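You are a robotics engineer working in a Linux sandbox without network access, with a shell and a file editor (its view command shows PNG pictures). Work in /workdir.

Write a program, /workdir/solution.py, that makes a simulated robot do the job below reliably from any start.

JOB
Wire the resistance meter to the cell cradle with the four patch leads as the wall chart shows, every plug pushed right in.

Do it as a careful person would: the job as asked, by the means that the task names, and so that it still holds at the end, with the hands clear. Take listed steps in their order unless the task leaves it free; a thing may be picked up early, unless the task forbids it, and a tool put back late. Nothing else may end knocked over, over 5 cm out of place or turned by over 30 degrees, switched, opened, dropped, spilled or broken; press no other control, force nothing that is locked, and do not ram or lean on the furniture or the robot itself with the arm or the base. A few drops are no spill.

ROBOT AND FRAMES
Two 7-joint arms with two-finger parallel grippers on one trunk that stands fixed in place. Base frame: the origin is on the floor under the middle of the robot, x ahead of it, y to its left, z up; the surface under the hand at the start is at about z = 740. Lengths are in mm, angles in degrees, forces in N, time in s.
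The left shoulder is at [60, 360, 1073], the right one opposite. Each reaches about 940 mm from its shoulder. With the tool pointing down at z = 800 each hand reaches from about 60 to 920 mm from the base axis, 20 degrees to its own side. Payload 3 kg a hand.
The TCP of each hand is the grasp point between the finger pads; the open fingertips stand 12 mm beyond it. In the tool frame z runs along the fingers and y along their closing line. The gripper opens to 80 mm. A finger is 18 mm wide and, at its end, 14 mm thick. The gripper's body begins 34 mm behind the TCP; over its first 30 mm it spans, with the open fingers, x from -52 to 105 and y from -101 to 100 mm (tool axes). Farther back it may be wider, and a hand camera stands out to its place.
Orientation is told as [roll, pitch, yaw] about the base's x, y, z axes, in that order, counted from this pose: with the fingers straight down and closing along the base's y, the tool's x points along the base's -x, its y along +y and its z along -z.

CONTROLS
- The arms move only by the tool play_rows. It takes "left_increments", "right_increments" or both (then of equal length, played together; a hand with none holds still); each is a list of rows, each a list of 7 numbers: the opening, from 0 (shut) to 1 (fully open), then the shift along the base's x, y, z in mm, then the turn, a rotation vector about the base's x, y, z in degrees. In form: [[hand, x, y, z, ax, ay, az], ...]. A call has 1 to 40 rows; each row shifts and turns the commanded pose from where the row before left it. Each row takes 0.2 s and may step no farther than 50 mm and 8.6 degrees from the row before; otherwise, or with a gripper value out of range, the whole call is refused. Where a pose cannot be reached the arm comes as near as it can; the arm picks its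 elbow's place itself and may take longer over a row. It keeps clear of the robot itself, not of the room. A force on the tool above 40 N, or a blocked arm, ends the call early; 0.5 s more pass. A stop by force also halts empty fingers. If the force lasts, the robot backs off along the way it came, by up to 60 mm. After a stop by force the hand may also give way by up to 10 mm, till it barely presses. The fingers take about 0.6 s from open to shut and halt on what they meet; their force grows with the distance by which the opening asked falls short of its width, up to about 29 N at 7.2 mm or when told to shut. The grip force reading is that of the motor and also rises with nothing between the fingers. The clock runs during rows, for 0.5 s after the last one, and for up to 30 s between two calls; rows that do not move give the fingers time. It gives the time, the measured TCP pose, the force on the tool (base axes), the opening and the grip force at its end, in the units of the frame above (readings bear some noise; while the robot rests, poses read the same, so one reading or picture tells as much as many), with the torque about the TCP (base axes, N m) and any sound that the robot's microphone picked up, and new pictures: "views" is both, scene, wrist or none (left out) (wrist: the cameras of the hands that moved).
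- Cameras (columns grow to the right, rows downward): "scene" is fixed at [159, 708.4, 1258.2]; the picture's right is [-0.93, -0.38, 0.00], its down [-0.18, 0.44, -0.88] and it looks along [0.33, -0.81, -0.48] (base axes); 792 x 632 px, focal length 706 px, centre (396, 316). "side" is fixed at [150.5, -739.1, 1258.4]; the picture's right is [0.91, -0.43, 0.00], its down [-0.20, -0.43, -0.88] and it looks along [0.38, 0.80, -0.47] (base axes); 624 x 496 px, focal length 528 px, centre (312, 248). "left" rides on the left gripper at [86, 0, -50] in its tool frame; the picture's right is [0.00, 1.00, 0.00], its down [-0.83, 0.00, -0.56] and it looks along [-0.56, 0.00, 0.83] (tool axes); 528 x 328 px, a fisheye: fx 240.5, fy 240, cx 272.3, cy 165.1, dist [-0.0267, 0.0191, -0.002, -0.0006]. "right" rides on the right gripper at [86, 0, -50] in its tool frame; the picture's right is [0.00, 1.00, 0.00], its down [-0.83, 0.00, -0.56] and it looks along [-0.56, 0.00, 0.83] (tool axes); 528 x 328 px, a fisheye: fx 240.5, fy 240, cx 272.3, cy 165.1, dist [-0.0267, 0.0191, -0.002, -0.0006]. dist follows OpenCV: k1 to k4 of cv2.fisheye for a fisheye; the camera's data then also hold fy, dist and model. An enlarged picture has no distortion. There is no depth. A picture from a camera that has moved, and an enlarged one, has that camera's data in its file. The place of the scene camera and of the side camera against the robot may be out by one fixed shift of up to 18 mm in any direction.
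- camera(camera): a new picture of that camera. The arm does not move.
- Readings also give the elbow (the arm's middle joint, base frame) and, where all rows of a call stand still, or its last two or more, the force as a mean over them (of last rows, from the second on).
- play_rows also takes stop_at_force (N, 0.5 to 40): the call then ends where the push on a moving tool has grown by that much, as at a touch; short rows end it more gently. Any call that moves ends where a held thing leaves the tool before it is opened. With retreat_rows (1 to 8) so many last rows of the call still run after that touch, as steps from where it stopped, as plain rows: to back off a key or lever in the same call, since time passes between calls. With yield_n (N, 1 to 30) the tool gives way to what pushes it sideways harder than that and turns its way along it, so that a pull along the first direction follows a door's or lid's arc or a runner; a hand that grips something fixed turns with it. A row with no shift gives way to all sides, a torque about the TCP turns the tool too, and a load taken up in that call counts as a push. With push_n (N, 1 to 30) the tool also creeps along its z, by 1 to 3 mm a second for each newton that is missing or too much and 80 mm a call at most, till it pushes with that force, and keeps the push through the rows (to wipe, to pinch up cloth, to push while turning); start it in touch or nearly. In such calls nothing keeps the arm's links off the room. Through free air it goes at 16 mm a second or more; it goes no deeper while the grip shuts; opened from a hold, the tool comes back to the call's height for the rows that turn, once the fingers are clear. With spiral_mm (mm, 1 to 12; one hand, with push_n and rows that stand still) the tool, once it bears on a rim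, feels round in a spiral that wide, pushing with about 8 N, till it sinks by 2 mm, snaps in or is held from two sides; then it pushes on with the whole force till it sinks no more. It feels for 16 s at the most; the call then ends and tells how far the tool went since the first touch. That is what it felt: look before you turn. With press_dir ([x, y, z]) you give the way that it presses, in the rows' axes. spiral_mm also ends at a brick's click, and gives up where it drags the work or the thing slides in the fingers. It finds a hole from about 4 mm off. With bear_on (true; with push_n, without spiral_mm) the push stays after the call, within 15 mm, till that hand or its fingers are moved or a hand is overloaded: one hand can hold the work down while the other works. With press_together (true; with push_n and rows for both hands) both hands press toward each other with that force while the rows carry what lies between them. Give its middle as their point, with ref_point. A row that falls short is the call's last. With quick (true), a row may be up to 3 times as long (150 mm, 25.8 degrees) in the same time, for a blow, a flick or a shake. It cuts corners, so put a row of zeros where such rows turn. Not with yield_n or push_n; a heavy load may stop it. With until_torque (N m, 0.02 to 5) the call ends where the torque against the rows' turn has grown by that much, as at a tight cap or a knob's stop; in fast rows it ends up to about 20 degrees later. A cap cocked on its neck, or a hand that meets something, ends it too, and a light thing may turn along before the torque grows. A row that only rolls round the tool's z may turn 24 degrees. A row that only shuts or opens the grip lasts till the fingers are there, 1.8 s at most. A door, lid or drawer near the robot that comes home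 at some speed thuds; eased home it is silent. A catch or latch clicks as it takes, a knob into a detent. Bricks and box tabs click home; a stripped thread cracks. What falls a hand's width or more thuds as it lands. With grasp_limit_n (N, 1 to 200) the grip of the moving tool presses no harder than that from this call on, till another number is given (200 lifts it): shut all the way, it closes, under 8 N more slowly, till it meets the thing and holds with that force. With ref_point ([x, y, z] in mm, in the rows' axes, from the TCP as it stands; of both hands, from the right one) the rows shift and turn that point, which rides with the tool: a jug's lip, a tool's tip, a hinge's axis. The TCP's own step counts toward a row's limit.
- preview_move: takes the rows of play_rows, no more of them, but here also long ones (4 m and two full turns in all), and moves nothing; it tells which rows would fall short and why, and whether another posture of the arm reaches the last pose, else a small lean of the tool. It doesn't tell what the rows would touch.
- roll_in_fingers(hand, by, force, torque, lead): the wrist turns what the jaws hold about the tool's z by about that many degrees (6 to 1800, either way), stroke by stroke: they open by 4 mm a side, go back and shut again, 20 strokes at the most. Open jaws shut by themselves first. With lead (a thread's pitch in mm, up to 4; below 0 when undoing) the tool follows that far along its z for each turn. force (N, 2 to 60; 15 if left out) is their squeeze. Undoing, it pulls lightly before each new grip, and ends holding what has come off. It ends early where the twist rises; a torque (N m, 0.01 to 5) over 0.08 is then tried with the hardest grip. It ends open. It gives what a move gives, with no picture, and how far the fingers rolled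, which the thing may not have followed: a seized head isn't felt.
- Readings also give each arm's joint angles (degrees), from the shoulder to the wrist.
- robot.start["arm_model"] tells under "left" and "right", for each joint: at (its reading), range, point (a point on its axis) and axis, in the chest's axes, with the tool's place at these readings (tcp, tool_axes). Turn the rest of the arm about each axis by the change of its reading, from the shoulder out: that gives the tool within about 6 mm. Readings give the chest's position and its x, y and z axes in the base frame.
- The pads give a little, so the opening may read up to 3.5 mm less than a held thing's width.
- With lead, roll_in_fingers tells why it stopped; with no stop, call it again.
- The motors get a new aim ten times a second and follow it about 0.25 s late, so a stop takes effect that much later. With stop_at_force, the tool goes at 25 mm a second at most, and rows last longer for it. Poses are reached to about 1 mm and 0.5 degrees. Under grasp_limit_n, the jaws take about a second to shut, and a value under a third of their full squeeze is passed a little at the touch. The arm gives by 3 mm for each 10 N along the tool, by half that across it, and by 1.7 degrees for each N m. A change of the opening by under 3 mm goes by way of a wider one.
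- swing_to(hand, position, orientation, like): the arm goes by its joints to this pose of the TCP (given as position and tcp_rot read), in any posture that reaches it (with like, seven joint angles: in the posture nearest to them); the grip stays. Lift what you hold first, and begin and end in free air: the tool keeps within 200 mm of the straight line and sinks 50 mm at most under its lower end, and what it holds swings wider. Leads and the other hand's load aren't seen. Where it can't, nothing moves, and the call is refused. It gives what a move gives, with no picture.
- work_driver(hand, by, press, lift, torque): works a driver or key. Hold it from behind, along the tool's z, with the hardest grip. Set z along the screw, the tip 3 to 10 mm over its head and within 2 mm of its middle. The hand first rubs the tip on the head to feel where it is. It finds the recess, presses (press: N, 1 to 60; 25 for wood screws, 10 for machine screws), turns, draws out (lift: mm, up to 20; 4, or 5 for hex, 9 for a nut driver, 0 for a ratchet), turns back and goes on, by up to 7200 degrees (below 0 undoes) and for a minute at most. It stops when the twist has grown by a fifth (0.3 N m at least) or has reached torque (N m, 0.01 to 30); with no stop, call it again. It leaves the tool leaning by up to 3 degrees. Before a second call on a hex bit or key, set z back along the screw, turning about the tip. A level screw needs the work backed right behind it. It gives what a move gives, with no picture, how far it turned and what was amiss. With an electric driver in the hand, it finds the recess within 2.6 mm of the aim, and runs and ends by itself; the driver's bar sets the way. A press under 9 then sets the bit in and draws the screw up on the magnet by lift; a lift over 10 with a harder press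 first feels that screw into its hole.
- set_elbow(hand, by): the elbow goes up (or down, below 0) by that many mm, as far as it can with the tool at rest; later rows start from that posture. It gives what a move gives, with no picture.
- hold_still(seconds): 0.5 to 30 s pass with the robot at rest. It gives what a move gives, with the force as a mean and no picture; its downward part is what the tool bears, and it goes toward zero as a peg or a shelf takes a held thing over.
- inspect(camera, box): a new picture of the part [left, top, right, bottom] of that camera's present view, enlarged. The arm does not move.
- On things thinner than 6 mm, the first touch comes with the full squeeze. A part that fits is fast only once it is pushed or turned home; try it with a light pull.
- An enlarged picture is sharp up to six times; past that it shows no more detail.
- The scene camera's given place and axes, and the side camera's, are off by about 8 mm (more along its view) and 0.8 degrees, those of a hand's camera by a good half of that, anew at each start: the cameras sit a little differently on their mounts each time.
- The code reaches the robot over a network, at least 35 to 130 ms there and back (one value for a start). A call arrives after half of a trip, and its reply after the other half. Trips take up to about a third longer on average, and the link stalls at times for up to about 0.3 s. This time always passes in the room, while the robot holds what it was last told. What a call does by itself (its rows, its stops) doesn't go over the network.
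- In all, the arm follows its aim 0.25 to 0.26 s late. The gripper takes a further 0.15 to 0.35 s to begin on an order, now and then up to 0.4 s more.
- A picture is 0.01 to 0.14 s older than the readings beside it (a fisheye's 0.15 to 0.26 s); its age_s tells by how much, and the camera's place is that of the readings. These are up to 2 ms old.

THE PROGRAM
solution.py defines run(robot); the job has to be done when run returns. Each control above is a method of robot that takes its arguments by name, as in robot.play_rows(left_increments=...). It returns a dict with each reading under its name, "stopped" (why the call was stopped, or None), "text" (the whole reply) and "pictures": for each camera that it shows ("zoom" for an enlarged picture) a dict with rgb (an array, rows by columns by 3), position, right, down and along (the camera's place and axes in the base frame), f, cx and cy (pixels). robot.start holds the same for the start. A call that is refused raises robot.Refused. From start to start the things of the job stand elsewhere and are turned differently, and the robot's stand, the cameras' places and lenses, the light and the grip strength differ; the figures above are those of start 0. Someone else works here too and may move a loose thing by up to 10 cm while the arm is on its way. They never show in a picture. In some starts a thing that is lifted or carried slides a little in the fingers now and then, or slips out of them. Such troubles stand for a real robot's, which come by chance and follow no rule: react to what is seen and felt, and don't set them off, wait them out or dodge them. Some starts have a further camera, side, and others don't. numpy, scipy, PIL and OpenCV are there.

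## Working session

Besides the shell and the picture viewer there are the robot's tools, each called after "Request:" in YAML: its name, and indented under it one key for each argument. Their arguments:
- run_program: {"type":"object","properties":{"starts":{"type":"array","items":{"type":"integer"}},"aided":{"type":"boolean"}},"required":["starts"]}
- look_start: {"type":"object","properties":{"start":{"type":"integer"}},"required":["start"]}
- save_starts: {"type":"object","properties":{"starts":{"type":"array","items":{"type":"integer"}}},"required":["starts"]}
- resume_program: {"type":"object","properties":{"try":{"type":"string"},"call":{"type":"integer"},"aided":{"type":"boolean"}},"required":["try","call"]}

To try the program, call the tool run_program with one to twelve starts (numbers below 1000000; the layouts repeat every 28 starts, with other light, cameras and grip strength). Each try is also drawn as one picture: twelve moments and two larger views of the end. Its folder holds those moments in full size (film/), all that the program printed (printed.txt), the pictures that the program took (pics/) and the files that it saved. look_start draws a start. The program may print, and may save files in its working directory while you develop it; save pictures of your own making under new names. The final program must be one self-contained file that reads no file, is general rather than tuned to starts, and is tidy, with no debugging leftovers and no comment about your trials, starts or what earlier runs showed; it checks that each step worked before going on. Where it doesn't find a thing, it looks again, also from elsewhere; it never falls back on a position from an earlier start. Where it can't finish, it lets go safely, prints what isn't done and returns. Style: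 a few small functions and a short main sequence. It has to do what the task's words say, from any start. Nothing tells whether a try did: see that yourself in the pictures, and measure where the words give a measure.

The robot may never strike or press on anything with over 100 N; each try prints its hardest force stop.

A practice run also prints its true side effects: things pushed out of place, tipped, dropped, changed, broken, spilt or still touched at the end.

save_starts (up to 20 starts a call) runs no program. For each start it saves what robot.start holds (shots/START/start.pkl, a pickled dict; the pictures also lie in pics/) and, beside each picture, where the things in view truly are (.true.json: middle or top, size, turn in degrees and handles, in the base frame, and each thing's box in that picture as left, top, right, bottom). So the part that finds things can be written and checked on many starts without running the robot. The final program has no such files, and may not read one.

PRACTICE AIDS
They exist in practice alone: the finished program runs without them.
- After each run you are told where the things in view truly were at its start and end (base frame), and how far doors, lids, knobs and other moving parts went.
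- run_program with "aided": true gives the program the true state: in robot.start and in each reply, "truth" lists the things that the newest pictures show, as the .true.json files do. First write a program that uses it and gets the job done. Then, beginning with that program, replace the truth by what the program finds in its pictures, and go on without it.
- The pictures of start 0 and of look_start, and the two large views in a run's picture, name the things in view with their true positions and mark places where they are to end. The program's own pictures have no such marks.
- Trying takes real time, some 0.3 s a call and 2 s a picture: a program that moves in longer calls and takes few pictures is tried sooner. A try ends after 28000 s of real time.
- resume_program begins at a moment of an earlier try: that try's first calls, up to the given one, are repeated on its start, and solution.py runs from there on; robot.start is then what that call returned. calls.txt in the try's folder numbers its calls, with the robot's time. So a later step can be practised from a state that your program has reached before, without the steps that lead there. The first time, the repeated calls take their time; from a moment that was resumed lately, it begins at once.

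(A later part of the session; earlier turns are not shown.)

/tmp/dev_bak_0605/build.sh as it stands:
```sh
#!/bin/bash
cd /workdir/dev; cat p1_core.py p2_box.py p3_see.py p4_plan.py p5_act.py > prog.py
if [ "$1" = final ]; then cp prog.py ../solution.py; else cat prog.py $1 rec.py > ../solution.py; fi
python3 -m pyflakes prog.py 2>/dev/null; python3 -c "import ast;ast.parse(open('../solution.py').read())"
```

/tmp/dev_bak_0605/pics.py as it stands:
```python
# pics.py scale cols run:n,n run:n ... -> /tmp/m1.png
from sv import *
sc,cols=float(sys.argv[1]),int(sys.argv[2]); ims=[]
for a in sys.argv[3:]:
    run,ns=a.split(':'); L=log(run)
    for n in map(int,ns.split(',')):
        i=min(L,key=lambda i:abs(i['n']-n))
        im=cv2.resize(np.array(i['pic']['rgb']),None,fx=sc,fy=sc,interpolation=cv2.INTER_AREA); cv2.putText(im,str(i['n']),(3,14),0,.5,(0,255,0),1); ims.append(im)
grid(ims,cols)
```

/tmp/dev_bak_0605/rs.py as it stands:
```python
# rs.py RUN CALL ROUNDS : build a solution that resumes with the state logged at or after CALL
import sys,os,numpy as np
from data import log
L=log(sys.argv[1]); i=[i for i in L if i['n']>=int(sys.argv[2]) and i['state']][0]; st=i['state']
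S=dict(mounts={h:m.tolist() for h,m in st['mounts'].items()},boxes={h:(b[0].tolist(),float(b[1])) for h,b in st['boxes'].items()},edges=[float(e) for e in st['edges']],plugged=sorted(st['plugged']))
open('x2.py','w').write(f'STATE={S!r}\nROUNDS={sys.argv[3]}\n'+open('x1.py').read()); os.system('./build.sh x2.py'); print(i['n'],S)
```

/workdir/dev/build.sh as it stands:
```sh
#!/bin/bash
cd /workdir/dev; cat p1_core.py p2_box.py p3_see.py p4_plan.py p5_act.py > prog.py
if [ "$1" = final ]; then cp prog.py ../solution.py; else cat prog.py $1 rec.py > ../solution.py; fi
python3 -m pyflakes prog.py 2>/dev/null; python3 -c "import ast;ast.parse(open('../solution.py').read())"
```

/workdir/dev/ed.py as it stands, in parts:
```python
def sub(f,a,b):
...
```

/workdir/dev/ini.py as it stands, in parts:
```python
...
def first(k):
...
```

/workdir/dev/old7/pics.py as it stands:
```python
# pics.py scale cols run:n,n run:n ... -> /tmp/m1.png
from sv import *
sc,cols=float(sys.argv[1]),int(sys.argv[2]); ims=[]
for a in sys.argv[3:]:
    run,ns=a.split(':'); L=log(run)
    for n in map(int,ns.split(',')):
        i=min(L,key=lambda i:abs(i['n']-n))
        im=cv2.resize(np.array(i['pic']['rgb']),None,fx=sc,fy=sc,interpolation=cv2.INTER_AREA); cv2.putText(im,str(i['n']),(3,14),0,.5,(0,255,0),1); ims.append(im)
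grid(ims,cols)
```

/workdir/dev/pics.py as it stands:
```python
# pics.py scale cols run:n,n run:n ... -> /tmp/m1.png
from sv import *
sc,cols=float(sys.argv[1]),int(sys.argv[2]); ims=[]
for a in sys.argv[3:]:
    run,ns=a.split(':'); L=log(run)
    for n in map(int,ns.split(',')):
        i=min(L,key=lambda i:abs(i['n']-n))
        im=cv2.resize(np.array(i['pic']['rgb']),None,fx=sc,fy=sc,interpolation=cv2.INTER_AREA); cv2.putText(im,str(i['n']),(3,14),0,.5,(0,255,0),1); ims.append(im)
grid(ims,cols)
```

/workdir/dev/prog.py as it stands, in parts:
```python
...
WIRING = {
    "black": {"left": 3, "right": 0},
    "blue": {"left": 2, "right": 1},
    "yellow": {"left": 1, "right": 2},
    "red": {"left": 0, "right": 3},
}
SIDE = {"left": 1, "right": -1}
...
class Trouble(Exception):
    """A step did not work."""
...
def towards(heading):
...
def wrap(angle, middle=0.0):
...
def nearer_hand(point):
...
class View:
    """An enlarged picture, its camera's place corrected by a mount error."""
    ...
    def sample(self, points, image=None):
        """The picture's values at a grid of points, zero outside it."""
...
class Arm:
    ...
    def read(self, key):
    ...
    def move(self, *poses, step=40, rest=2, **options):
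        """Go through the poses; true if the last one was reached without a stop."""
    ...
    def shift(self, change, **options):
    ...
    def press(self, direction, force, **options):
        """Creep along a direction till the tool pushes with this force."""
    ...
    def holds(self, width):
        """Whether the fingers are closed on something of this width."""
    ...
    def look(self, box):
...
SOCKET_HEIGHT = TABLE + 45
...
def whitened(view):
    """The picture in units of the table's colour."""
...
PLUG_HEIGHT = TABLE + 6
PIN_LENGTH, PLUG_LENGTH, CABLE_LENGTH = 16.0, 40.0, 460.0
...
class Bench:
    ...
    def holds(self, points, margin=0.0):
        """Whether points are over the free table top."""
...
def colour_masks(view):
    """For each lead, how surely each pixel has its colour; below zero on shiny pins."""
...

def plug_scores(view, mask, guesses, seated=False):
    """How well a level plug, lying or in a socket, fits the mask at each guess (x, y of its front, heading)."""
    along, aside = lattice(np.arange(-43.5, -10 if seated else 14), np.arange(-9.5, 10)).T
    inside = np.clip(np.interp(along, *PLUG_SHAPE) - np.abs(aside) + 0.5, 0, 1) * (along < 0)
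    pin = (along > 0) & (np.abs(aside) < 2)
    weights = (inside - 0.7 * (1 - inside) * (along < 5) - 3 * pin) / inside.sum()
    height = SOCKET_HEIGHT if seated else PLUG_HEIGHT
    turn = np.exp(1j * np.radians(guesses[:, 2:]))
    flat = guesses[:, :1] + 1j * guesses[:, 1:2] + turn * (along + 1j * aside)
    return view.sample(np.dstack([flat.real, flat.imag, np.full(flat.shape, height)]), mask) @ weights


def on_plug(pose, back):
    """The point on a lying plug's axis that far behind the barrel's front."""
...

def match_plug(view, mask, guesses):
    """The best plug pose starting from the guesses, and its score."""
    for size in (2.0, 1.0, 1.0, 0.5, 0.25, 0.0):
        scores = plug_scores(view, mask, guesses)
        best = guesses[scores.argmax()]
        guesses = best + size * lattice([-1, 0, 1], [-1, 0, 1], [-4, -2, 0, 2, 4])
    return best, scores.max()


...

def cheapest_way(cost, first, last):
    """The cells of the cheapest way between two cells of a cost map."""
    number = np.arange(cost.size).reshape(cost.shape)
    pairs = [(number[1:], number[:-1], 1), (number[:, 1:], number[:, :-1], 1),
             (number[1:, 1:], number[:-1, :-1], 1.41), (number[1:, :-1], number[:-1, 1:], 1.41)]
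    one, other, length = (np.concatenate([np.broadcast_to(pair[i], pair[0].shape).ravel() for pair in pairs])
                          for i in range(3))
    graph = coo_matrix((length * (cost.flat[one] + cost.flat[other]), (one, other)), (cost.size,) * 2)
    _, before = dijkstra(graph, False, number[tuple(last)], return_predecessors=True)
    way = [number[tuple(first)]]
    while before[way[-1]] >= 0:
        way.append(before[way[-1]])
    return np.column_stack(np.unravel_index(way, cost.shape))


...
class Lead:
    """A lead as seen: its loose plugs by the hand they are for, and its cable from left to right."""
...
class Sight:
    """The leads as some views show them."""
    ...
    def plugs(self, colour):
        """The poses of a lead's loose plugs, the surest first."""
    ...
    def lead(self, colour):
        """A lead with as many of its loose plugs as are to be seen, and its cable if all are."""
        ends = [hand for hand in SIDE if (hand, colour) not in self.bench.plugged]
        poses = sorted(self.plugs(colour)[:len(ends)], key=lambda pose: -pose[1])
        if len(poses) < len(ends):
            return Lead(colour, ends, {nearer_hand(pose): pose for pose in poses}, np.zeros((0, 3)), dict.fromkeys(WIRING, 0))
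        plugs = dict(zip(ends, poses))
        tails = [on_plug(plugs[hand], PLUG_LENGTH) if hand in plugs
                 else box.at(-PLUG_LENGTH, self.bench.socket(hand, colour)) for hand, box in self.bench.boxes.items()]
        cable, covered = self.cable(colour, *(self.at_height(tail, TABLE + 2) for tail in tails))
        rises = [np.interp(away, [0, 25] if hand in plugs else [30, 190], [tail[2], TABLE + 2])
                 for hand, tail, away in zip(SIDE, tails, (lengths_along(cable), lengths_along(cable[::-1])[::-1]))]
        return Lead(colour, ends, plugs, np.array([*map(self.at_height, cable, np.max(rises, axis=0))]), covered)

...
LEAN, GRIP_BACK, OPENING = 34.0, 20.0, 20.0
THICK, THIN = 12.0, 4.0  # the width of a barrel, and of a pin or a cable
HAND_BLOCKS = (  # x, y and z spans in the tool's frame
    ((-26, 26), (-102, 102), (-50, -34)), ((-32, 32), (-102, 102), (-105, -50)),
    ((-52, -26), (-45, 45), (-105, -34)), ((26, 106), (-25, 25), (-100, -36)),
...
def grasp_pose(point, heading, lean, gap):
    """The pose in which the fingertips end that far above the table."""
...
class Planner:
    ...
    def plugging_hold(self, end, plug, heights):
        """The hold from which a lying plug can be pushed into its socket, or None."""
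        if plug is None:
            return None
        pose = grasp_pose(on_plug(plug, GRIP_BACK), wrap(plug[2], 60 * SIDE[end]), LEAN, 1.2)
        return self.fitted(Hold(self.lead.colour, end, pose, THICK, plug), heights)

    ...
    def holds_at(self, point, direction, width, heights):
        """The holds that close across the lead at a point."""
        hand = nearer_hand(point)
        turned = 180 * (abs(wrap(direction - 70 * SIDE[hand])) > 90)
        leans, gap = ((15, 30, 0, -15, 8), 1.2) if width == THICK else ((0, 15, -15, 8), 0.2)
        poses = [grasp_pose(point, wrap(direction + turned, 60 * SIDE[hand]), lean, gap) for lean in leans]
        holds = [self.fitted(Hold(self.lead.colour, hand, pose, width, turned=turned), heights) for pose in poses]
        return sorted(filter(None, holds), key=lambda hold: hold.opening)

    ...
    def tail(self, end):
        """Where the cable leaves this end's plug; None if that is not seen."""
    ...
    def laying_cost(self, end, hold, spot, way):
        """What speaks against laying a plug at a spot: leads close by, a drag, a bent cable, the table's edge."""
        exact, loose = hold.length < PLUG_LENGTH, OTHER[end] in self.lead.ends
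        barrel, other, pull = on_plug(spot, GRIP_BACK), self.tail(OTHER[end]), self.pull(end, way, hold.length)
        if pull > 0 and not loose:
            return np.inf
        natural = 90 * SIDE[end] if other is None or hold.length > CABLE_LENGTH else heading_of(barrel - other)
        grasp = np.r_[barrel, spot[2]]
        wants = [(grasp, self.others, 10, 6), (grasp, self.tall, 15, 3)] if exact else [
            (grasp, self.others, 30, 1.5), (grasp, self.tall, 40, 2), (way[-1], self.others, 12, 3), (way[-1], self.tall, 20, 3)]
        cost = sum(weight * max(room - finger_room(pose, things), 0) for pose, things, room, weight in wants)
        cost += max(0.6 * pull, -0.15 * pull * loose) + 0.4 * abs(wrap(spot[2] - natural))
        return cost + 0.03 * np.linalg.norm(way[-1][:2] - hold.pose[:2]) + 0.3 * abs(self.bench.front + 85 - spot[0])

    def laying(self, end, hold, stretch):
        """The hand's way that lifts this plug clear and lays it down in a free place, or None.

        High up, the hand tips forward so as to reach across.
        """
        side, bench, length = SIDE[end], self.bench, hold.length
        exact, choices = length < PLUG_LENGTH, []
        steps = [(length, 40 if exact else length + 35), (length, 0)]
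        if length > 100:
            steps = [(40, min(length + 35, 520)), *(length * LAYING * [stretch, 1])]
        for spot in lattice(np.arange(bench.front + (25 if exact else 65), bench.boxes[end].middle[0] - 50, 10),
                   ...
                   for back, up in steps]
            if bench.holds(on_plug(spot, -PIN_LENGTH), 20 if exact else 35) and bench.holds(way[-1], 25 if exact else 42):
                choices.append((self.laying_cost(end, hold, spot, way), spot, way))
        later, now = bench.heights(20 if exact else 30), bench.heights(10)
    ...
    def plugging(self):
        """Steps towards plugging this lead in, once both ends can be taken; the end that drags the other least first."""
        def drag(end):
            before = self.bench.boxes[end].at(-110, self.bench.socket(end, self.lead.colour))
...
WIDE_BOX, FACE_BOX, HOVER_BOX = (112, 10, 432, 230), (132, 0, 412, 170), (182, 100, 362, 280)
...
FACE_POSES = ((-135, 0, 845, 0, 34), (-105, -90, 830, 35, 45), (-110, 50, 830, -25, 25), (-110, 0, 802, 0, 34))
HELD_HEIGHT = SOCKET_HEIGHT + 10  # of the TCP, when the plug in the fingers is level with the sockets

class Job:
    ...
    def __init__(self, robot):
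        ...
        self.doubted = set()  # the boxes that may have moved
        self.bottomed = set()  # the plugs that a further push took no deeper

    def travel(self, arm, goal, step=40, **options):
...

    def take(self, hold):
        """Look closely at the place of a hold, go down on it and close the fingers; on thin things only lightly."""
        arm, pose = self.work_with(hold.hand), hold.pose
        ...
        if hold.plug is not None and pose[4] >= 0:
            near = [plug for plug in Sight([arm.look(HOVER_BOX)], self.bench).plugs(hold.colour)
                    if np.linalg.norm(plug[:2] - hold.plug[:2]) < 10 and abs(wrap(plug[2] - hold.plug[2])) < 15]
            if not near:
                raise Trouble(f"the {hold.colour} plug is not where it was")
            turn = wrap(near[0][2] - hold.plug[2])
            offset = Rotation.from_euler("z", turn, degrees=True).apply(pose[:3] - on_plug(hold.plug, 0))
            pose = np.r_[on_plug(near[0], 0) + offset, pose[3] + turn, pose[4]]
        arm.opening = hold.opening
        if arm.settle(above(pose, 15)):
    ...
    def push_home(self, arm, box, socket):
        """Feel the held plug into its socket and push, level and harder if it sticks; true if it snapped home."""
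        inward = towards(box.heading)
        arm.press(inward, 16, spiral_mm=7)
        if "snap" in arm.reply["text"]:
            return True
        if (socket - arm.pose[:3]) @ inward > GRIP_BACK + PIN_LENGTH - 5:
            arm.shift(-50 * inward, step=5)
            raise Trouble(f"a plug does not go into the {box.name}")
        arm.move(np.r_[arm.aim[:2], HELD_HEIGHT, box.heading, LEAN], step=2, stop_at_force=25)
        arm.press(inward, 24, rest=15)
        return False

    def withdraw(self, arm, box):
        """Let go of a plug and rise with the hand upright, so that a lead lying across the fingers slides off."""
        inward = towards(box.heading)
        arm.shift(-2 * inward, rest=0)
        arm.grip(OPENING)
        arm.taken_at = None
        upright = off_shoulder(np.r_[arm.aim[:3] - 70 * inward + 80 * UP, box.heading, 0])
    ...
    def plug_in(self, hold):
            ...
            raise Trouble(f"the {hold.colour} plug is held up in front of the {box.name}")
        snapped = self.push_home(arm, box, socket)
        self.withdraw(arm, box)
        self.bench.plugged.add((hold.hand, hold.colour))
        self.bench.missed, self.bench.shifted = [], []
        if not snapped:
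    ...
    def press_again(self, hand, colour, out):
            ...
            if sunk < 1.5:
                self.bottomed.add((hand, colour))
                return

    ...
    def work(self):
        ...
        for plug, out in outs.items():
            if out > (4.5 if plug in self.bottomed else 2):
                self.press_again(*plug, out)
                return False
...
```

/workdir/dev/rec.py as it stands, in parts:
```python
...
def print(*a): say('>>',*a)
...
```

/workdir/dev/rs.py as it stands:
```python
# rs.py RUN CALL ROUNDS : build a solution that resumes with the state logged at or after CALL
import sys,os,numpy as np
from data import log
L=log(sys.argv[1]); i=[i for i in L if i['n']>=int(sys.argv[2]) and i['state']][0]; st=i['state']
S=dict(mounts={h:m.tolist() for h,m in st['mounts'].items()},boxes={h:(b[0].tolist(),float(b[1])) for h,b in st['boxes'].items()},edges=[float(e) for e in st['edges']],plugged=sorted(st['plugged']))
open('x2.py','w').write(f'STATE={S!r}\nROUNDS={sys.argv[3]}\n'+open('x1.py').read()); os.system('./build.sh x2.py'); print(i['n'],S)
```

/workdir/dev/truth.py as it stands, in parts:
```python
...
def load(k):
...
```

```bash
cd /workdir/runs; awk '{ if (match($0,/^#[0-9]+/)) n=substr($0,2,RLENGTH-1)+0; if (n>=290 && n<=375) print }' 040_start179/log.txt | grep -E "==|push_home|pic|[0-9] press_again" | sed -e 's/ q\[[^]]*\] e[0-9]*//' | cut -c1-140; echo; for f in 03[49]_*/log.txt 040_*/log.txt; do grep -h "push_home" $f | grep -E "F\[-(1[6-9]|2[0-9])" | grep -v "STOP" | sed -E 's/.* [lr] \[([0-9.]+),.*g[0-9.]+ q.*plug_in *(.*)/\1 \2/' ; done | sort | awk '{printf "%s%s; ", $1, ($2?"s":"")}' | cut -c1-2500; cd ../dev; python3 pics.py 0.9 2 040_start179:301,314,356,370
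```

```text
#293 t761 l [464.1,51.2,795.4] h0 l34 F[-5,1,0] g10.6 push_home<plug_in ['heard: snap'] STOP  it sank and bears again, or is held from two s
#301 pic left overview<survey
#302 pic right overview<survey
== #302 press_again left blue 6.5
#307 t800 l [459.4,51.2,793.5] h0 l33 F[-23,2,2] g10.5 press_again  
#314 pic left overview<survey
#315 pic right overview<survey
== #315 press_again left blue 7.0
#321 t835 l [459.6,51.1,795.2] h0 l33 F[-22,2,1] g10.2 press_again  
#329 pic left overview<survey
#330 pic right overview<survey
== #330 press_again left blue 8.0
#335 t874 l [458.4,51.3,794.3] h-0 l33 F[-22,2,4] g10.2 press_again  
#342 pic left overview<survey
#343 pic right overview<survey
== #343 press_again left blue 7.0
#348 t908 l [458.7,51.1,794.9] h0 l33 F[-23,4,2] g10.3 press_again  
#356 pic left overview<survey
#357 pic right overview<survey
== #357 press_again left blue 8.0
#362 t948 l [457.0,51.3,794.3] h-0 l33 F[-22,5,4] g10.4 press_again  
#369 pic left overview<survey
#370 pic right overview<survey
== #370 plug_in hold(blue,right,[336, -197, 756, -82, 34],s=0,o20)
#373 pic right take<plug_in

459.0; 459.2; 459.8; 459.9; 461.1; 461.3; 461.3; 462.1; 463.9s; 463.9s; 466.1s; 466.3s; 466.7s; 471.2; 471.2; 471.3; 471.3; 471.4; 505.4; 
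```

View /tmp/m1.png

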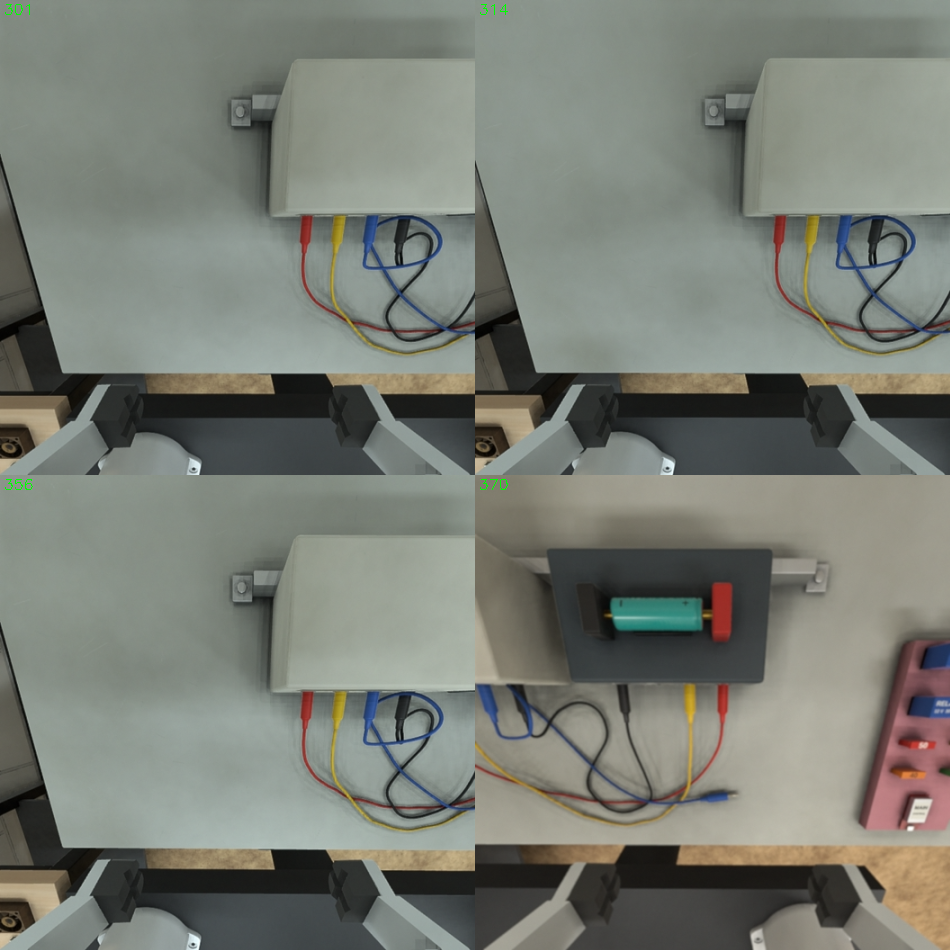

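```bash
cd /workdir/dev; cat ed.py; cat > /tmp/e.py <<'EOF'
def rep(f,a,b):
    s=open(f).read(); assert s.count(a)==1,(f,a[:60],s.count(a)); open(f,'w').write(s.replace(a,b))
f='p3_see.py'
rep(f,'''def plug_scores(view, mask, guesses, seated=False):
    """How well a level plug, lying or in a socket, fits the mask at each guess (x, y of its front, heading)."""
''','''def plug_scores(view, mask, guesses, pitch=0.0, seated=False):
    """How well a plug, lying or in a socket, fits the mask at each guess (x, y of its front, heading)."""
''')
rep(f,'''    height = SOCKET_HEIGHT if seated else PLUG_HEIGHT
    turn = np.exp(1j * np.radians(guesses[:, 2:]))
    flat = guesses[:, :1] + 1j * guesses[:, 1:2] + turn * (along + 1j * aside)
    return view.sample(np.dstack([flat.real, flat.imag, np.full(flat.shape, height)]), mask) @ weights
''','''    height = (SOCKET_HEIGHT if seated else PLUG_HEIGHT) - along * np.sin(np.radians(pitch))
    turn = np.exp(1j * np.radians(guesses[:, 2:]))
    flat = guesses[:, :1] + 1j * guesses[:, 1:2] + turn * (along * np.cos(np.radians(pitch)) + 1j * aside)
    return view.sample(np.dstack([flat.real, flat.imag, np.broadcast_to(height, flat.shape)]), mask) @ weights
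''')
rep(f,'''def match_plug(view, mask, guesses):''','''def match_plug(view, mask, guesses, pitch=0.0):''')
rep(f,'''        scores = plug_scores(view, mask, guesses)
        best = guesses''','''        scores = plug_scores(view, mask, guesses, pitch)
        best = guesses''')
rep(f,'''def cheapest_way(cost, first, last):''','''def match_pitch(view, colour, pose):
    """A lying plug's pose, and how steeply its tail is raised: from close above it then looks longer."""
    light = whitened(view).max(-1)
    barrel = [[on_plug(pose, back) + aside * towards(pose[2] + 90) for back in range(4, 26)] for aside in range(-4, 5)]
    shadowless = np.clip(4 - 2.5 * light / np.median(view.sample(np.array(barrel), light)), 0, 1)
    mask = np.minimum(colour_masks(view)[colour], shadowless)
    fits = {pitch: match_plug(view, mask, pose[None], pitch) for pitch in range(0, 22, 3)}
    pitch = max(fits, key=lambda pitch: fits[pitch][1])
    return (fits[pitch][0], pitch - 3) if pitch > 3 else (pose, 0)


def cheapest_way(cost, first, last):''')
f='p5_act.py'
rep(f,'''        self.bottomed = set()  # the plugs that a further push took no deeper
''','''        self.bottomed = {}  # how far out a plug may seem to stand, once a further push took it no deeper
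''')
rep(f,'''    def take(self, hold):
''','''    def look_closely(self, arm, hold):
        """A hold's pose on its plug as that lies now; for plugging in, the hand tips along with a raised tail."""
        view = arm.look(HOVER_BOX)
        near = [plug for plug in Sight([view], self.bench).plugs(hold.colour)
                if np.linalg.norm(plug[:2] - hold.plug[:2]) < 10 and abs(wrap(plug[2] - hold.plug[2])) < 15]
        if not near:
            raise Trouble(f"the {hold.colour} plug is not where it was")
        plug, pitch = (near[0], 0) if hold.length else match_pitch(view, hold.colour, near[0])
        turn = Rotation.from_euler("zyz", [-hold.plug[2], pitch, plug[2]], degrees=True)
        place = on_plug(plug, 0) + turn.apply(hold.pose[:3] - on_plug(hold.plug, 0))
        return np.r_[place, hold.pose[3] + wrap(plug[2] - hold.plug[2]), hold.pose[4] - pitch]

    def take(self, hold):
''')
rep(f,'''            near = [plug for plug in Sight([arm.look(HOVER_BOX)], self.bench).plugs(hold.colour)
                    if np.linalg.norm(plug[:2] - hold.plug[:2]) < 10 and abs(wrap(plug[2] - hold.plug[2])) < 15]
            if not near:
                raise Trouble(f"the {hold.colour} plug is not where it was")
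            turn = wrap(near[0][2] - hold.plug[2])
            offset = Rotation.from_euler("z", turn, degrees=True).apply(pose[:3] - on_plug(hold.plug, 0))
            pose = np.r_[on_plug(near[0], 0) + offset, pose[3] + turn, pose[4]]
''','''            pose = self.look_closely(arm, hold)
''')
rep(f,'''        inward = towards(box.heading)
        arm.press(inward, 16, spiral_mm=7)
        if "snap" in arm.reply["text"]:
            return True
        if (socket - arm.pose[:3]) @ inward > GRIP_BACK + PIN_LENGTH - 5:
            arm.shift(-50 * inward, step=5)
            raise Trouble(f"a plug does not go into the {box.name}")
        arm.move(np.r_[arm.aim[:2], HELD_HEIGHT, box.heading, LEAN], step=2, stop_at_force=25)
        arm.press(inward, 24, rest=15)
        return False
''','''        inward = towards(box.heading)

        def push(force, **options):
            arm.press(inward, force, **options)
            if "snap" in arm.reply["text"]:
                return True
            # Short of these depths the pin is on the face; beyond them the plug has folded over in the fingers.
            if not -4.5 < (socket - arm.pose[:3]) @ inward - GRIP_BACK < PIN_LENGTH - 5:
                arm.shift(-50 * inward, step=5)
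                raise Trouble(f"a plug does not go into the {box.name}")
            return False

        if push(16, spiral_mm=7):
            return True
        arm.move(np.r_[arm.aim[:2], HELD_HEIGHT, box.heading, LEAN], step=2, stop_at_force=25)
        return push(24, rest=15)
''')
rep(f,'''        snapped = self.push_home(arm, box, socket)
        self.withdraw(arm, box)
        self.bench.plugged.add((hold.hand, hold.colour))
''','''        self.bench.missed.append(hold.pose)
        snapped = self.push_home(arm, box, socket)
        self.withdraw(arm, box)
        self.bench.plugged.add((hold.hand, hold.colour))
        self.bottomed.pop((hold.hand, hold.colour), None)
''')
rep(f,'''                self.bottomed.add((hand, colour))
''','''                self.bottomed[hand, colour] = out + 2
''')
rep(f,'''            if out > (4.5 if plug in self.bottomed else 2):
''','''            if out > self.bottomed.get(plug, 2):
''')
EOF
python3 /tmp/e.py && ./build.sh && cat > /tmp/p3.py <<'EOF'
import sys,pickle,time; sys.path.insert(0,'/workdir/dev')
from prog import *
from collections import Counter
H=pickle.load(open('/tmp/hover.pkl','rb')); res=[]; t=time.time()
for r,pic,mount,pose in H:
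    p,pitch=match_pitch(View(pic,mount),r[2],pose); res.append((r,pitch,(p-pose)[:2]@towards(pose[2])[:2]))
print((time.time()-t)/len(H))
for c in WIRING: print(c,sorted(Counter(p for r,p,_ in res if r[3]=='snap' and r[2]==c).items()))
print([(r[3],r[2][:3],p,round(d,1)) for r,p,d in res if r[3] not in('snap','none')])
EOF
timeout 500 python3 /tmp/p3.py; cat x1.py
```

```text
def sub(f,a,b):
    s=open(f).read(); assert s.count(a)==1,(f,a,s.count(a)); open(f,'w').write(s.replace(a,b))
def cut(f,a,b,new):
    s=open(f).read(); i=s.index(a); j=s.index(b,i) if b else len(s); open(f,'w').write(s[:i]+new+s[j:])
0.26995296686287695
black [(0, 64), (3, 1), (6, 1), (9, 1), (12, 2), (18, 1)]
blue [(0, 60), (3, 3)]
yellow [(0, 69), (3, 1)]
red [(0, 69), (3, 1)]
[('late', 'yel', 12, np.float64(0.2)), ('late', 'yel', 0, np.float64(0.0)), ('late', 'blu', 6, np.float64(0.5)), ('late', 'blu', 9, np.float64(0.2)), ('late', 'blu', 9, np.float64(0.0)), ('DROP', 'blu', 15, np.float64(0.0)), ('late', 'blu', 3, np.float64(0.2)), ('late', 'blu', 6, np.float64(0.0)), ('late', 'bla', 3, np.float64(-0.2)), ('late', 'red', 0, np.float64(0.0)), ('late', 'blu', 18, np.float64(0.1)), ('late', 'red', 15, np.float64(-0.2)), ('late', 'blu', 18, np.float64(0.2)), ('late', 'blu', 18, np.float64(0.0)), ('DROP', 'yel', 15, np.float64(0.0)), ('late', 'blu', 18, np.float64(0.0)), ('DROP', 'blu', 15, np.float64(0.2)), ('DROP', 'blu', 15, np.float64(0.2)), ('NOGO', 'blu', 18, np.float64(0.0)), ('DROP', 'blu', 18, np.float64(0.0))]
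def restore(job,robot,st):
    for h,a in job.arms.items():
        a.mount=np.array(st['mounts'][h]); job.bench.boxes[h].middle=np.array(st['boxes'][h][0]); job.bench.boxes[h].heading=st['boxes'][h][1]
    b=job.bench; b.front,b.left,b.right=st['edges']; b.plugged=set(st['plugged']); job.calibrated=True; job.pushes=2
_J=Job.__init__
def _init(self,robot):
    _J(self,robot); restore(self,robot,STATE)
Job.__init__=_init
def run(robot):
    job=Job(robot)
    for _ in range(ROUNDS):
        try:
            if job.work(): return
        except (Trouble, robot.Refused) as trouble:
            print(trouble); job.let_go()
    job.survey()
```

```bash
cd /workdir/dev; cat > /tmp/e.py <<'EOF'
from ed import *
sub('p3_see.py','''    light = whitened(view).max(-1)
    barrel =''','''    light = cv2.morphologyEx(whitened(view).max(-1), cv2.MORPH_OPEN, np.ones((13, 13)))
    barrel =''')
EOF
PYTHONPATH=.:$PYTHONPATH python3 /tmp/e.py && ./build.sh && timeout 500 python3 /tmp/p3.py | sed -e 's/np.float64//g'
```

```text
0.30017925668882844
black [(0, 66), (3, 3), (6, 1)]
blue [(0, 60), (3, 3)]
yellow [(0, 69), (3, 1)]
red [(0, 69), (3, 1)]
[('late', 'yel', 12, (0.2)), ('late', 'yel', 0, (0.0)), ('late', 'blu', 6, (0.5)), ('late', 'blu', 9, (0.2)), ('late', 'blu', 9, (0.0)), ('DROP', 'blu', 15, (0.0)), ('late', 'blu', 3, (0.2)), ('late', 'blu', 6, (0.0)), ('late', 'bla', 0, (0.0)), ('late', 'red', 0, (0.0)), ('late', 'blu', 18, (0.1)), ('late', 'red', 15, (-0.2)), ('late', 'blu', 18, (0.2)), ('late', 'blu', 18, (0.0)), ('DROP', 'yel', 15, (0.0)), ('late', 'blu', 18, (0.0)), ('DROP', 'blu', 15, (0.2)), ('DROP', 'blu', 15, (0.2)), ('NOGO', 'blu', 18, (0.0)), ('DROP', 'blu', 18, (0.0))]
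```

```bash
cd /workdir/dev; grep -n "^== #20[0-5]" ../runs/040_start184/log.txt; grep "^== #2[01][0-9] plug_in" ../runs/040_start187/log.txt; grep "^== #19[0-9] plug_in" ../runs/040_start171/log.txt; grep "^== #2[45][0-9] plug_in\|^== #3[01][0-9] plug_in" ../runs/040_start185/log.txt; python3 rs.py 040_start184 203 1 | cut -c1-80
```

```text
212:== #203 plug_in hold(blue,right,[335, -350, 756, -88, 34],s=0,o20)
== #211 plug_in hold(blue,right,[321, -335, 756, -84, 34],s=0,o20)
== #195 plug_in hold(yellow,left,[307, 335, 756, 82, 34],s=0,o20)
== #248 plug_in hold(blue,right,[329, -288, 756, -77, 34],s=0,o20)
== #310 plug_in hold(blue,left,[339, 247, 756, 96, 34],s=0,o20)
203 {'mounts': {'left': [0.11402266941936298, -0.6641610248577724, -5.6863007937
```

Request:
resume_program:
  try: "040_start184"
  call: 203

```text
start 184: the program ran to its end; ended at 605 s after 27 calls; force stops 0; side effects: none; picture: runs/042_start184/film.png
truly, at the start (base frame, mm): red patch lead middle [400.0, 10.0, 742.0]; red banana plug middle [402.0, 268.0, 746.0], turned -1.0 degrees; red banana plug middle [394.0, -249.0, 746.0], turned -1.0 degrees; yellow patch lead middle [292.0, -66.0, 742.0]; yellow banana plug middle [285.0, 193.0, 746.0], turned 1.0 degrees; yellow banana plug middle [296.0, -325.0, 746.0], turned 1.0 degrees; blue patch lead middle [460.0, -94.0, 742.0]; blue banana plug middle [430.0, 163.0, 746.0], turned 6.0 degrees; blue banana plug middle [486.0, -352.0, 746.0], turned 6.0 degrees; black patch lead middle [337.0, -15.0, 742.0]; black banana plug middle [330.0, 244.0, 746.0], turned 1.0 degrees; black banana plug middle [340.0, -274.0, 746.0], turned 1.0 degrees; resistance meter middle [535.0, 70.0, 797.0], turned -90.0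 degrees; blue relay middle [513.0, -443.0, 773.0], turned -90.0 degrees; blue relay middle [463.0, -443.0, 773.0], turned -90.0 degrees; cell cradle middle [509.0, -147.0, 795.0], turned -92.0 degrees
truly, at the end (base frame, mm): red patch lead middle [366.0, -38.0, 758.0]; red banana plug middle [474.0, 124.0, 785.0], turned -89.0 degrees; red banana plug middle [473.0, -203.0, 785.0], turned -90.0 degrees; yellow patch lead middle [350.0, -47.0, 761.0]; yellow banana plug middle [474.0, 88.0, 785.0], turned -89.0 degrees; yellow banana plug middle [474.0, -167.0, 785.0], turned 91.0 degrees; blue patch lead middle [316.0, -47.0, 750.0]; blue banana plug middle [369.0, 149.0, 746.0], turned -46.0 degrees; blue banana plug middle [474.0, -131.0, 785.0], turned 90.0 degrees; black patch lead middle [351.0, -57.0, 760.0]; black banana plug middle [474.0, 16.0, 785.0], turned -90.0 degrees; black banana plug middle [474.0, -95.0, 785.0], turned -91.0 degrees; cell cradle middle [535.0, -149.0, 795.0], turned -90.0 degrees; resistance meter middle [535.0, 70.0, 797.0], turned -90.0 degrees; red blade fuse middle [420.0, -443.0, 765.0], turned -90.0 degrees; orange blade fuse middle [383.0, -443.0, 765.0], turned -90.0 degrees
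```

```bash
cd /workdir/dev; grep -E "grip<take|push_home|>>|==" ../runs/042_start184/log.txt | sed -e 's/ q\[[^]]*\] e[0-9]*//' | cut -c1-140; python3 rs.py 040_start171 195 1 | cut -c1-20
```

```text
== #2 plug_in hold(blue,right,[335, -350, 756, -88, 34],s=0,o20)
#10 t560 r [339.5,-348.4,760.9] h-94 l19 F[0,0,0] g11.4 grip<take<plug_in  
#11 t561 r [339.5,-348.4,760.9] h-94 l19 F[0,0,0] g10.7 grip<take<plug_in  
#18 t585 r [465.6,-130.5,795.6] h0 l32 F[-5,-1,0] g10.7 push<push_home<plug_in ['heard: snap'] STOP  it sank and bears again, or is held fro
195 {'mounts': {'lef
```

Request:
resume_program:
  try: "040_start171"
  call: 195

```text
start 171: the program ran to its end; ended at 599 s after 35 calls; force stops 0; side effects: none; picture: runs/043_start171/film.png
truly, at the start (base frame, mm): red patch lead middle [418.0, -80.0, 745.0]; red banana plug middle [380.0, 173.0, 746.0], turned -4.0 degrees; red banana plug middle [463.0, -333.0, 746.0], turned -169.0 degrees; yellow patch lead middle [409.0, 15.0, 742.0]; yellow banana plug middle [426.0, 271.0, 746.0], turned 2.0 degrees; yellow banana plug middle [403.0, -241.0, 746.0], turned 7.0 degrees; blue patch lead middle [428.0, -51.0, 744.0]; blue banana plug middle [442.0, 197.0, 746.0], turned 7.0 degrees; blue banana plug middle [430.0, -298.0, 746.0], turned 14.0 degrees; black patch lead middle [347.0, -69.0, 742.0]; black banana plug middle [343.0, 190.0, 746.0], turned 0.0 degrees; black banana plug middle [346.0, -328.0, 746.0], turned 0.0 degrees; resistance meter middle [535.0, 70.0, 797.0], turned -90.0 degrees; cell cradle middle [535.0, -180.0, 795.0], turned -90.0 degrees; blue relay middle [513.0, -443.0, 773.0], turned -90.0 degrees; blue relay middle [463.0, -443.0, 773.0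], turned -90.0 degrees
truly, at the end (base frame, mm): red patch lead middle [376.0, -49.0, 759.0]; red banana plug middle [474.0, 124.0, 785.0], turned -90.0 degrees; red banana plug middle [474.0, -234.0, 785.0], turned -90.0 degrees; yellow patch lead middle [291.0, 11.0, 748.0]; yellow banana plug middle [474.0, 88.0, 785.0], turned -89.0 degrees; yellow banana plug middle [311.0, -182.0, 746.0], turned 30.0 degrees; blue patch lead middle [356.0, 364.0, 747.0]; blue banana plug middle [323.0, 241.0, 749.0], turned 69.0 degrees; blue banana plug middle [300.0, 318.0, 746.0], turned -101.0 degrees; black patch lead middle [340.0, -64.0, 762.0]; black banana plug middle [474.0, 16.0, 785.0], turned -89.0 degrees; black banana plug middle [474.0, -126.0, 785.0], turned 91.0 degrees; cell cradle middle [535.0, -180.0, 795.0], turned -90.0 degrees; resistance meter middle [535.0, 70.0, 797.0], turned -90.0 degrees; red blade fuse middle [420.0, -443.0, 765.0], turned -90.0 degrees; blue relay middle [463.0, -443.0, 773.0], turned -90.0 degrees
```

```bash
cd /workdir/dev; grep -E "grip<take|push_home|>>|==|press_again" ../runs/043_start171/log.txt | sed -e 's/ q\[[^]]*\] e[0-9]*//' | cut -c1-140; python3 rs.py 040_start187 211 4 | cut -c1-20; cat >> x2.py <<'EOF'
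_mp=match_pitch; _first=[1]
def match_pitch(view,colour,pose):
    if _first: _first.pop(); return pose,0
    return _mp(view,colour,pose)
EOF
./build.sh x2.py
```

```text
== #12 plug_in hold(yellow,left,[308, 332, 756, 82, 34],s=0,o20)
#19 t554 l [314.3,333.1,763.3] h92 l16 F[0,0,0] g11.4 grip<take<plug_in  
#20 t555 l [314.4,333.1,763.3] h92 l16 F[0,0,0] g10.8 grip<take<plug_in  
#26 t579 l [465.7,88.1,796.1] h0 l32 F[-6,1,1] g10.8 push<push_home<plug_in ['heard: snap'] STOP  it sank and bears again, or is held from t
211 {'mounts': {'lef
```

Request:
resume_program:
  try: "040_start187"
  call: 211

```text
start 187: the program ran to its end; ended at 745 s after 72 calls; force stops 0; side effects: none; picture: runs/044_start187/film.png
truly, at the start (base frame, mm): red patch lead middle [394.0, 41.0, 742.0]; red banana plug middle [377.0, 299.0, 746.0], turned 3.0 degrees; red banana plug middle [407.0, -218.0, 746.0], turned 3.0 degrees; yellow patch lead middle [300.0, 0.0, 742.0]; yellow banana plug middle [306.0, 252.0, 746.0], turned 3.0 degrees; yellow banana plug middle [326.0, -246.0, 746.0], turned 1.0 degrees; blue patch lead middle [442.0, -82.0, 742.0]; blue banana plug middle [456.0, 176.0, 746.0], turned -3.0 degrees; blue banana plug middle [425.0, -341.0, 746.0], turned -3.0 degrees; black patch lead middle [330.0, -73.0, 743.0]; black banana plug middle [355.0, 184.0, 746.0], turned -7.0 degrees; black banana plug middle [292.0, -329.0, 746.0], turned -6.0 degrees; cell cradle middle [535.0, -180.0, 795.0], turned -90.0 degrees; blue relay middle [463.0, -443.0, 773.0], turned -90.0 degrees; blue relay middle [513.0, -443.0, 773.0], turned -90.0 degrees; red blade fuse middle [420.0, -443.0, 765.0], turned -90.0 degrees
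truly, at the end (base frame, mm): red patch lead middle [378.0, -70.0, 767.0]; red banana plug middle [474.0, 124.0, 785.0], turned -90.0 degrees; red banana plug middle [474.0, -234.0, 785.0], turned -90.0 degrees; yellow patch lead middle [360.0, -70.0, 760.0]; yellow banana plug middle [474.0, 88.0, 785.0], turned -88.0 degrees; yellow banana plug middle [474.0, -198.0, 785.0], turned 91.0 degrees; blue patch lead middle [361.0, -92.0, 763.0]; blue banana plug middle [474.0, 52.0, 785.0], turned -91.0 degrees; blue banana plug middle [474.0, -162.0, 785.0], turned 90.0 degrees; black patch lead middle [344.0, -74.0, 756.0]; black banana plug middle [474.0, 16.0, 785.0], turned -89.0 degrees; black banana plug middle [474.0, -126.0, 785.0], turned 91.0 degrees; cell cradle middle [535.0, -180.0, 795.0], turned -90.0 degrees; resistance meter middle [535.0, 70.0, 797.0], turned -90.0 degrees; red blade fuse middle [420.0, -443.0, 765.0], turned -90.0 degrees; orange blade fuse middle [383.0, -443.0, 765.0], turned -90.0 degrees
```

```bash
cd /workdir/dev; grep -E "grip<take|push_home|>>|==|press_again|put_down" ../runs/044_start187/log.txt | sed -e 's/ q\[[^]]*\] e[0-9]*//' | cut -c1-150; ./build.sh; grep -c STATE ../solution.py
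```

```text
== #2 plug_in hold(blue,right,[321, -335, 756, -83, 34],s=0,o20)
#8 t574 r [326.3,-331.9,755.9] h-91 l34 F[0,0,0] g11.1 grip<take<plug_in  
#9 t575 r [326.3,-331.9,755.9] h-91 l34 F[0,0,0] g11.1 grip<take<plug_in  
#16 t606 r [471.2,-155.6,794.6] h1 l32 F[-7,0,1] g11.3 push<push_home<plug_in  STOP  it sank and bears again, or is held from two sides; the com
#17 t608 r [421.6,-155.7,794.3] h1 l32 F[0,0,0] g11.3 push<push_home<plug_in  
>> a plug does not go into the cradle
== #17 let_go
#19 t619 r [326.5,-331.1,776.5] h-91 l34 F[0,1,-2] g11.5 put_down<let_go  STOP  F changed by as much as was asked; the commanded pose now l
#20 t620 r [327.0,-330.9,775.4] h-91 l34 F[0,0,0] g11.1 put_down<let_go  STOP  F changed by as much as was asked; the commanded pose now l
#21 t622 r [326.9,-330.7,775.2] h-91 l34 F[-1,0,1] g20.0 grip<put_down<let_go  
#22 t623 r [326.9,-330.6,825.7] h-91 l34 F[0,1,0] g20.0 put_down<let_go  
== #26 plug_in hold(blue,right,[326, -348, 756, -122, 34],s=0,o20)
#32 t647 r [330.6,-345.0,756.6] h-120 l34 F[0,0,0] g11.1 grip<take<plug_in  
#33 t648 r [330.6,-345.0,756.6] h-120 l34 F[0,0,0] g10.5 grip<take<plug_in  
#39 t670 r [465.9,-161.6,795.9] h1 l33 F[-5,-1,1] g10.5 push<push_home<plug_in ['heard: snap'] STOP  it sank and bears again, or is held from two side
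== #47 plug_in hold(blue,left,[324, 140, 756, 77, 34],s=0,o20)
#54 t704 l [322.5,141.3,755.4] h76 l34 F[0,0,0] g10.9 grip<take<plug_in  
#55 t705 l [322.5,141.3,755.4] h76 l34 F[0,0,0] g10.9 grip<take<plug_in  
#63 t725 l [465.4,51.7,794.9] h0 l33 F[-5,0,0] g10.7 push<push_home<plug_in ['heard: snap'] STOP  it sank and bears again, or is held from two sides; 
0
```

```bash
cd /workdir/runs; show(){ echo "--- $1"; awk -v a=$2 -v b=$3 '{ if (match($0,/^#[0-9]+/)) n=substr($0,2,RLENGTH-1)+0; if (n>=a && n<=b) print }' $1/log.txt | cut -c1-175; }; show 040_start173 237 250; show 040_start174 320 330; echo; grep -H -B2 "limit at 40" 03[49]_*/log.txt | cut -c1-160; echo; grep -h "grip<take<plug_in" 03[49]_*/log.txt 040_*/log.txt | sed -E 's/.*\[[-0-9.]+,[-0-9.]+,([0-9.]+)\] h.*/\1/' | awk '{printf "%.1f\n", int($1*2)/2}' | sort -n | uniq -c | tr '\n' ';'
```

```text
--- 040_start173
#237 t669 r [335.8,-301.7,811.4] h-84 l34 F[0,0,-1] g59.8 q[-60,-34,105,169,13,24,-68] e1324 travel<take<plug_in  
#238 pic right take<plug_in
#239 t672 r [335.4,-300.7,771.6] h-84 l34 F[0,0,0] g20.4 q[-76,-36,122,166,15,17,-66] e1304 take<plug_in  
#240 t674 r [333.7,-299.5,770.7] h-84 l34 F[0,0,0] g20.4 q[-76,-36,122,167,15,17,-66] e1302 take<plug_in  
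#241 t677 r [333.3,-299.5,755.9] h-84 l34 F[0,0,0] g20.4 q[-81,-38,128,165,15,14,-65] e1295 take<plug_in  
#242 t678 r [333.2,-299.2,755.0] h-84 l34 F[-1,0,2] g11.0 q[-81,-38,128,165,16,14,-65] e1295 grip<take<plug_in  STOP  F passed its limit at 40 N (the readings are from after t
#243 t678 r [333.2,-299.2,755.1] h-84 l34 F[0,1,0] g10.6 q[-81,-38,128,165,16,14,-65] e1295 grip<take<plug_in  
#244 t681 r [333.2,-298.6,800.3] h-84 l34 F[0,-1,-1] g10.6 q[-64,-34,110,168,12,22,-66] e1322 carry<plug_in  
#245 t684 r [344.5,-281.0,808.4] h-60 l34 F[0,0,0] g10.6 q[-97,-5,122,166,-75,31,-22] e1383 travel<carry<plug_in  STOP  the arm was blocked (arm near the robot's body); the co
>> the right hand did not get to [ 390. -234.  830.]
== #245 let_go
#246 t687 r [333.5,-299.6,801.0] h-83 l34 F[0,0,0] g10.6 q[-98,-8,123,165,-52,32,-23] e1380 let_go  
#247 t689 r [333.6,-298.7,771.0] h-83 l34 F[0,0,-1] g10.6 q[-102,-19,130,164,-47,23,-23] e1354 put_down<let_go  
#248 t691 r [333.9,-299.7,756.9] h-83 l34 F[0,0,0] g10.6 q[-104,-24,132,163,-45,20,-23] e1340 put_down<let_go  
#249 t692 r [333.8,-299.7,757.0] h-83 l34 F[0,0,0] g19.7 q[-104,-24,132,163,-45,20,-23] e1340 grip<put_down<let_go  
#250 t693 r [333.8,-301.4,807.4] h-83 l34 F[0,0,0] g19.7 q[-96,-6,120,166,-53,34,-23] e1383 put_down<let_go  
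--- 040_start174
#320 t780 l [311.6,273.7,813.6] h47 l34 F[0,0,0] g60.0 q[16,-3,11,172,-88,32,-21] e1394 travel<take<plug_in  
#321 pic left take<plug_in
#322 t783 l [312.2,273.2,772.2] h47 l34 F[0,0,0] g20.1 q[16,10,11,167,-100,35,-8] e1371 take<plug_in  
#323 t784 l [311.5,272.8,771.6] h47 l34 F[0,0,0] g20.1 q[16,10,11,166,-100,35,-8] e1370 take<plug_in  
#324 t787 l [313.0,271.8,755.5] h47 l34 F[0,0,0] g20.1 q[16,15,11,164,-103,36,-4] e1358 take<plug_in  STOP  F passed its limit at 40 N (the readings are from after the
#325 t788 l [311.7,271.4,755.3] h47 l34 F[-1,0,0] g11.1 q[16,15,11,164,-104,36,-3] e1358 grip<take<plug_in  
#326 t789 l [312.4,271.5,755.4] h47 l34 F[0,0,0] g10.6 q[16,15,11,164,-104,36,-3] e1358 grip<take<plug_in  
#327 t792 l [313.2,272.8,800.3] h47 l34 F[1,0,0] g10.6 q[16,2,11,170,-93,33,-15] e1389 carry<plug_in  
#328 t802 l [374.9,52.5,828.4] h0 l34 F[0,0,0] g10.6 q[24,12,20,148,-100,28,-41] e1368 travel<carry<plug_in  
#329 pic left plug_in
#330 t805 l [443.1,52.7,830.7] h0 l34 F[0,-1,0] g10.6 q[21,17,17,140,-101,25,-48] e1352 plug_in  

034_start126/log.txt-#273 t661 r [321.4,-206.1,771.3] h-96 l34 F[0,0,0] g19.7 q[-78,-29,128,155,6,35,-42] e1325 take<plug_in  
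034_start126/log.txt-#274 t665 r [320.9,-206.5,755.1] h-96 l34 F[-1,0,3] g19.6 q[-81,-32,132,154,8,33,-43] e1312 take<plug_in  
034_start126/log.txt:#275 t666 r [320.9,-206.2,755.1] h-96 l34 F[-1,-1,5] g11.1 q[-81,-32,132,154,8,33,-43] e1312 grip<take<plug_in  STOP  F passed its limit at
--
039_start142/log.txt-#119 t280 l [293.2,235.9,773.9] h94 l34 F[0,0,0] g19.8 q[-23,24,54,158,-61,55,5] e1344 take<plug_in  
039_start142/log.txt-#120 t281 l [294.7,236.6,771.5] h94 l34 F[0,0,0] g19.8 q[-22,24,54,157,-62,55,5] e1344 take<plug_in  
039_start142/log.txt:#121 t284 l [295.4,235.1,755.4] h94 l34 F[0,-1,8] g19.8 q[-19,29,50,156,-66,56,8] e1326 take<plug_in  STOP  F passed its limit at 40 N (the
--
039_start146/log.txt-#263 t646 l [338.4,262.3,770.9] h99 l15 F[0,0,0] g19.6 q[-36,18,48,161,-68,30,-4] e1355 take<shift_plug  
039_start146/log.txt-#264 t647 l [336.2,262.6,769.9] h99 l15 F[0,0,0] g19.6 q[-36,18,47,161,-68,30,-3] e1353 take<shift_plug  
039_start146/log.txt:#265 t650 l [335.6,263.5,754.4] h99 l15 F[-5,2,20] g19.6 q[-33,23,43,159,-75,31,1] e1344 take<shift_plug  STOP  F passed its limit at 40 N 

     79 755.0;    114 755.5;    183 756.0;    125 756.5;     59 757.0;     30 757.5;      7 758.0;      3 758.5;
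```

```bash
cd /workdir/dev; cat > /tmp/e.py <<'EOF'
from ed import *
sub('p4_plan.py','''THICK, THIN = 12.0, 4.0  # the width of a barrel, and of a pin or a cable
''','''THICK, THIN = 12.0, 4.0  # the width of a barrel, and of a pin or a cable
TIP_GAP = {THICK: 1.7, THIN: 0.2}  # between the fingertips and the table, in taking these
''')
sub('p4_plan.py','''60 * SIDE[end]), LEAN, 1.2)''','''60 * SIDE[end]), LEAN, TIP_GAP[THICK])''')
sub('p4_plan.py','''        leans, gap = ((15, 30, 0, -15, 8), 1.2) if width == THICK else ((0, 15, -15, 8), 0.2)
        poses = [grasp_pose(point, wrap(direction + turned, 60 * SIDE[hand]), lean, gap) for lean in leans]
''','''        poses = [grasp_pose(point, wrap(direction + turned, 60 * SIDE[hand]), lean, TIP_GAP[width])
                 for lean in ((15, 30, 0, -15, 8) if width == THICK else (0, 15, -15, 8))]
''')
sub('p5_act.py','HELD_HEIGHT = SOCKET_HEIGHT + 10  #','HELD_HEIGHT = SOCKET_HEIGHT + 10.5  #')
sub('p3_see.py','''            return Lead(colour, ends, {nearer_hand(pose): pose for pose in poses}, np.zeros((0, 3)), dict.fromkeys(WIRING, 0))
''','''            plugs = {nearer_hand(pose): pose for pose in poses}
            return Lead(colour, ends, plugs, np.zeros((0, 3)), dict.fromkeys(WIRING, 0))
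''')
sub('p4_plan.py','''        wants = [(grasp, self.others, 10, 6), (grasp, self.tall, 15, 3)] if exact else [
            (grasp, self.others, 30, 1.5), (grasp, self.tall, 40, 2), (way[-1], self.others, 12, 3), (way[-1], self.tall, 20, 3)]
''','''        wants = [(grasp, self.others, 10, 6), (grasp, self.tall, 15, 3)]
        if not exact:
            wants = [(grasp, self.others, 30, 1.5), (grasp, self.tall, 40, 2),
                     (way[-1], self.others, 12, 3), (way[-1], self.tall, 20, 3)]
''')
sub('p4_plan.py','''            if bench.holds(on_plug(spot, -PIN_LENGTH), 20 if exact else 35) and bench.holds(way[-1], 25 if exact else 42):
''','''            if (bench.holds(on_plug(spot, -PIN_LENGTH), 20 if exact else 35)
                    and bench.holds(way[-1], 25 if exact else 42)):
''')
sub('p4_plan.py','''        """Steps towards plugging this lead in, once both ends can be taken; the end that drags the other least first."""
''','''        """Steps towards plugging this lead in, once both ends can be taken; the end that drags least first."""
''')
EOF
PYTHONPATH=.:$PYTHONPATH python3 /tmp/e.py && ./build.sh; awk 'length>120{print FILENAME": "FNR}' prog.py
```

```text
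(no output)
```

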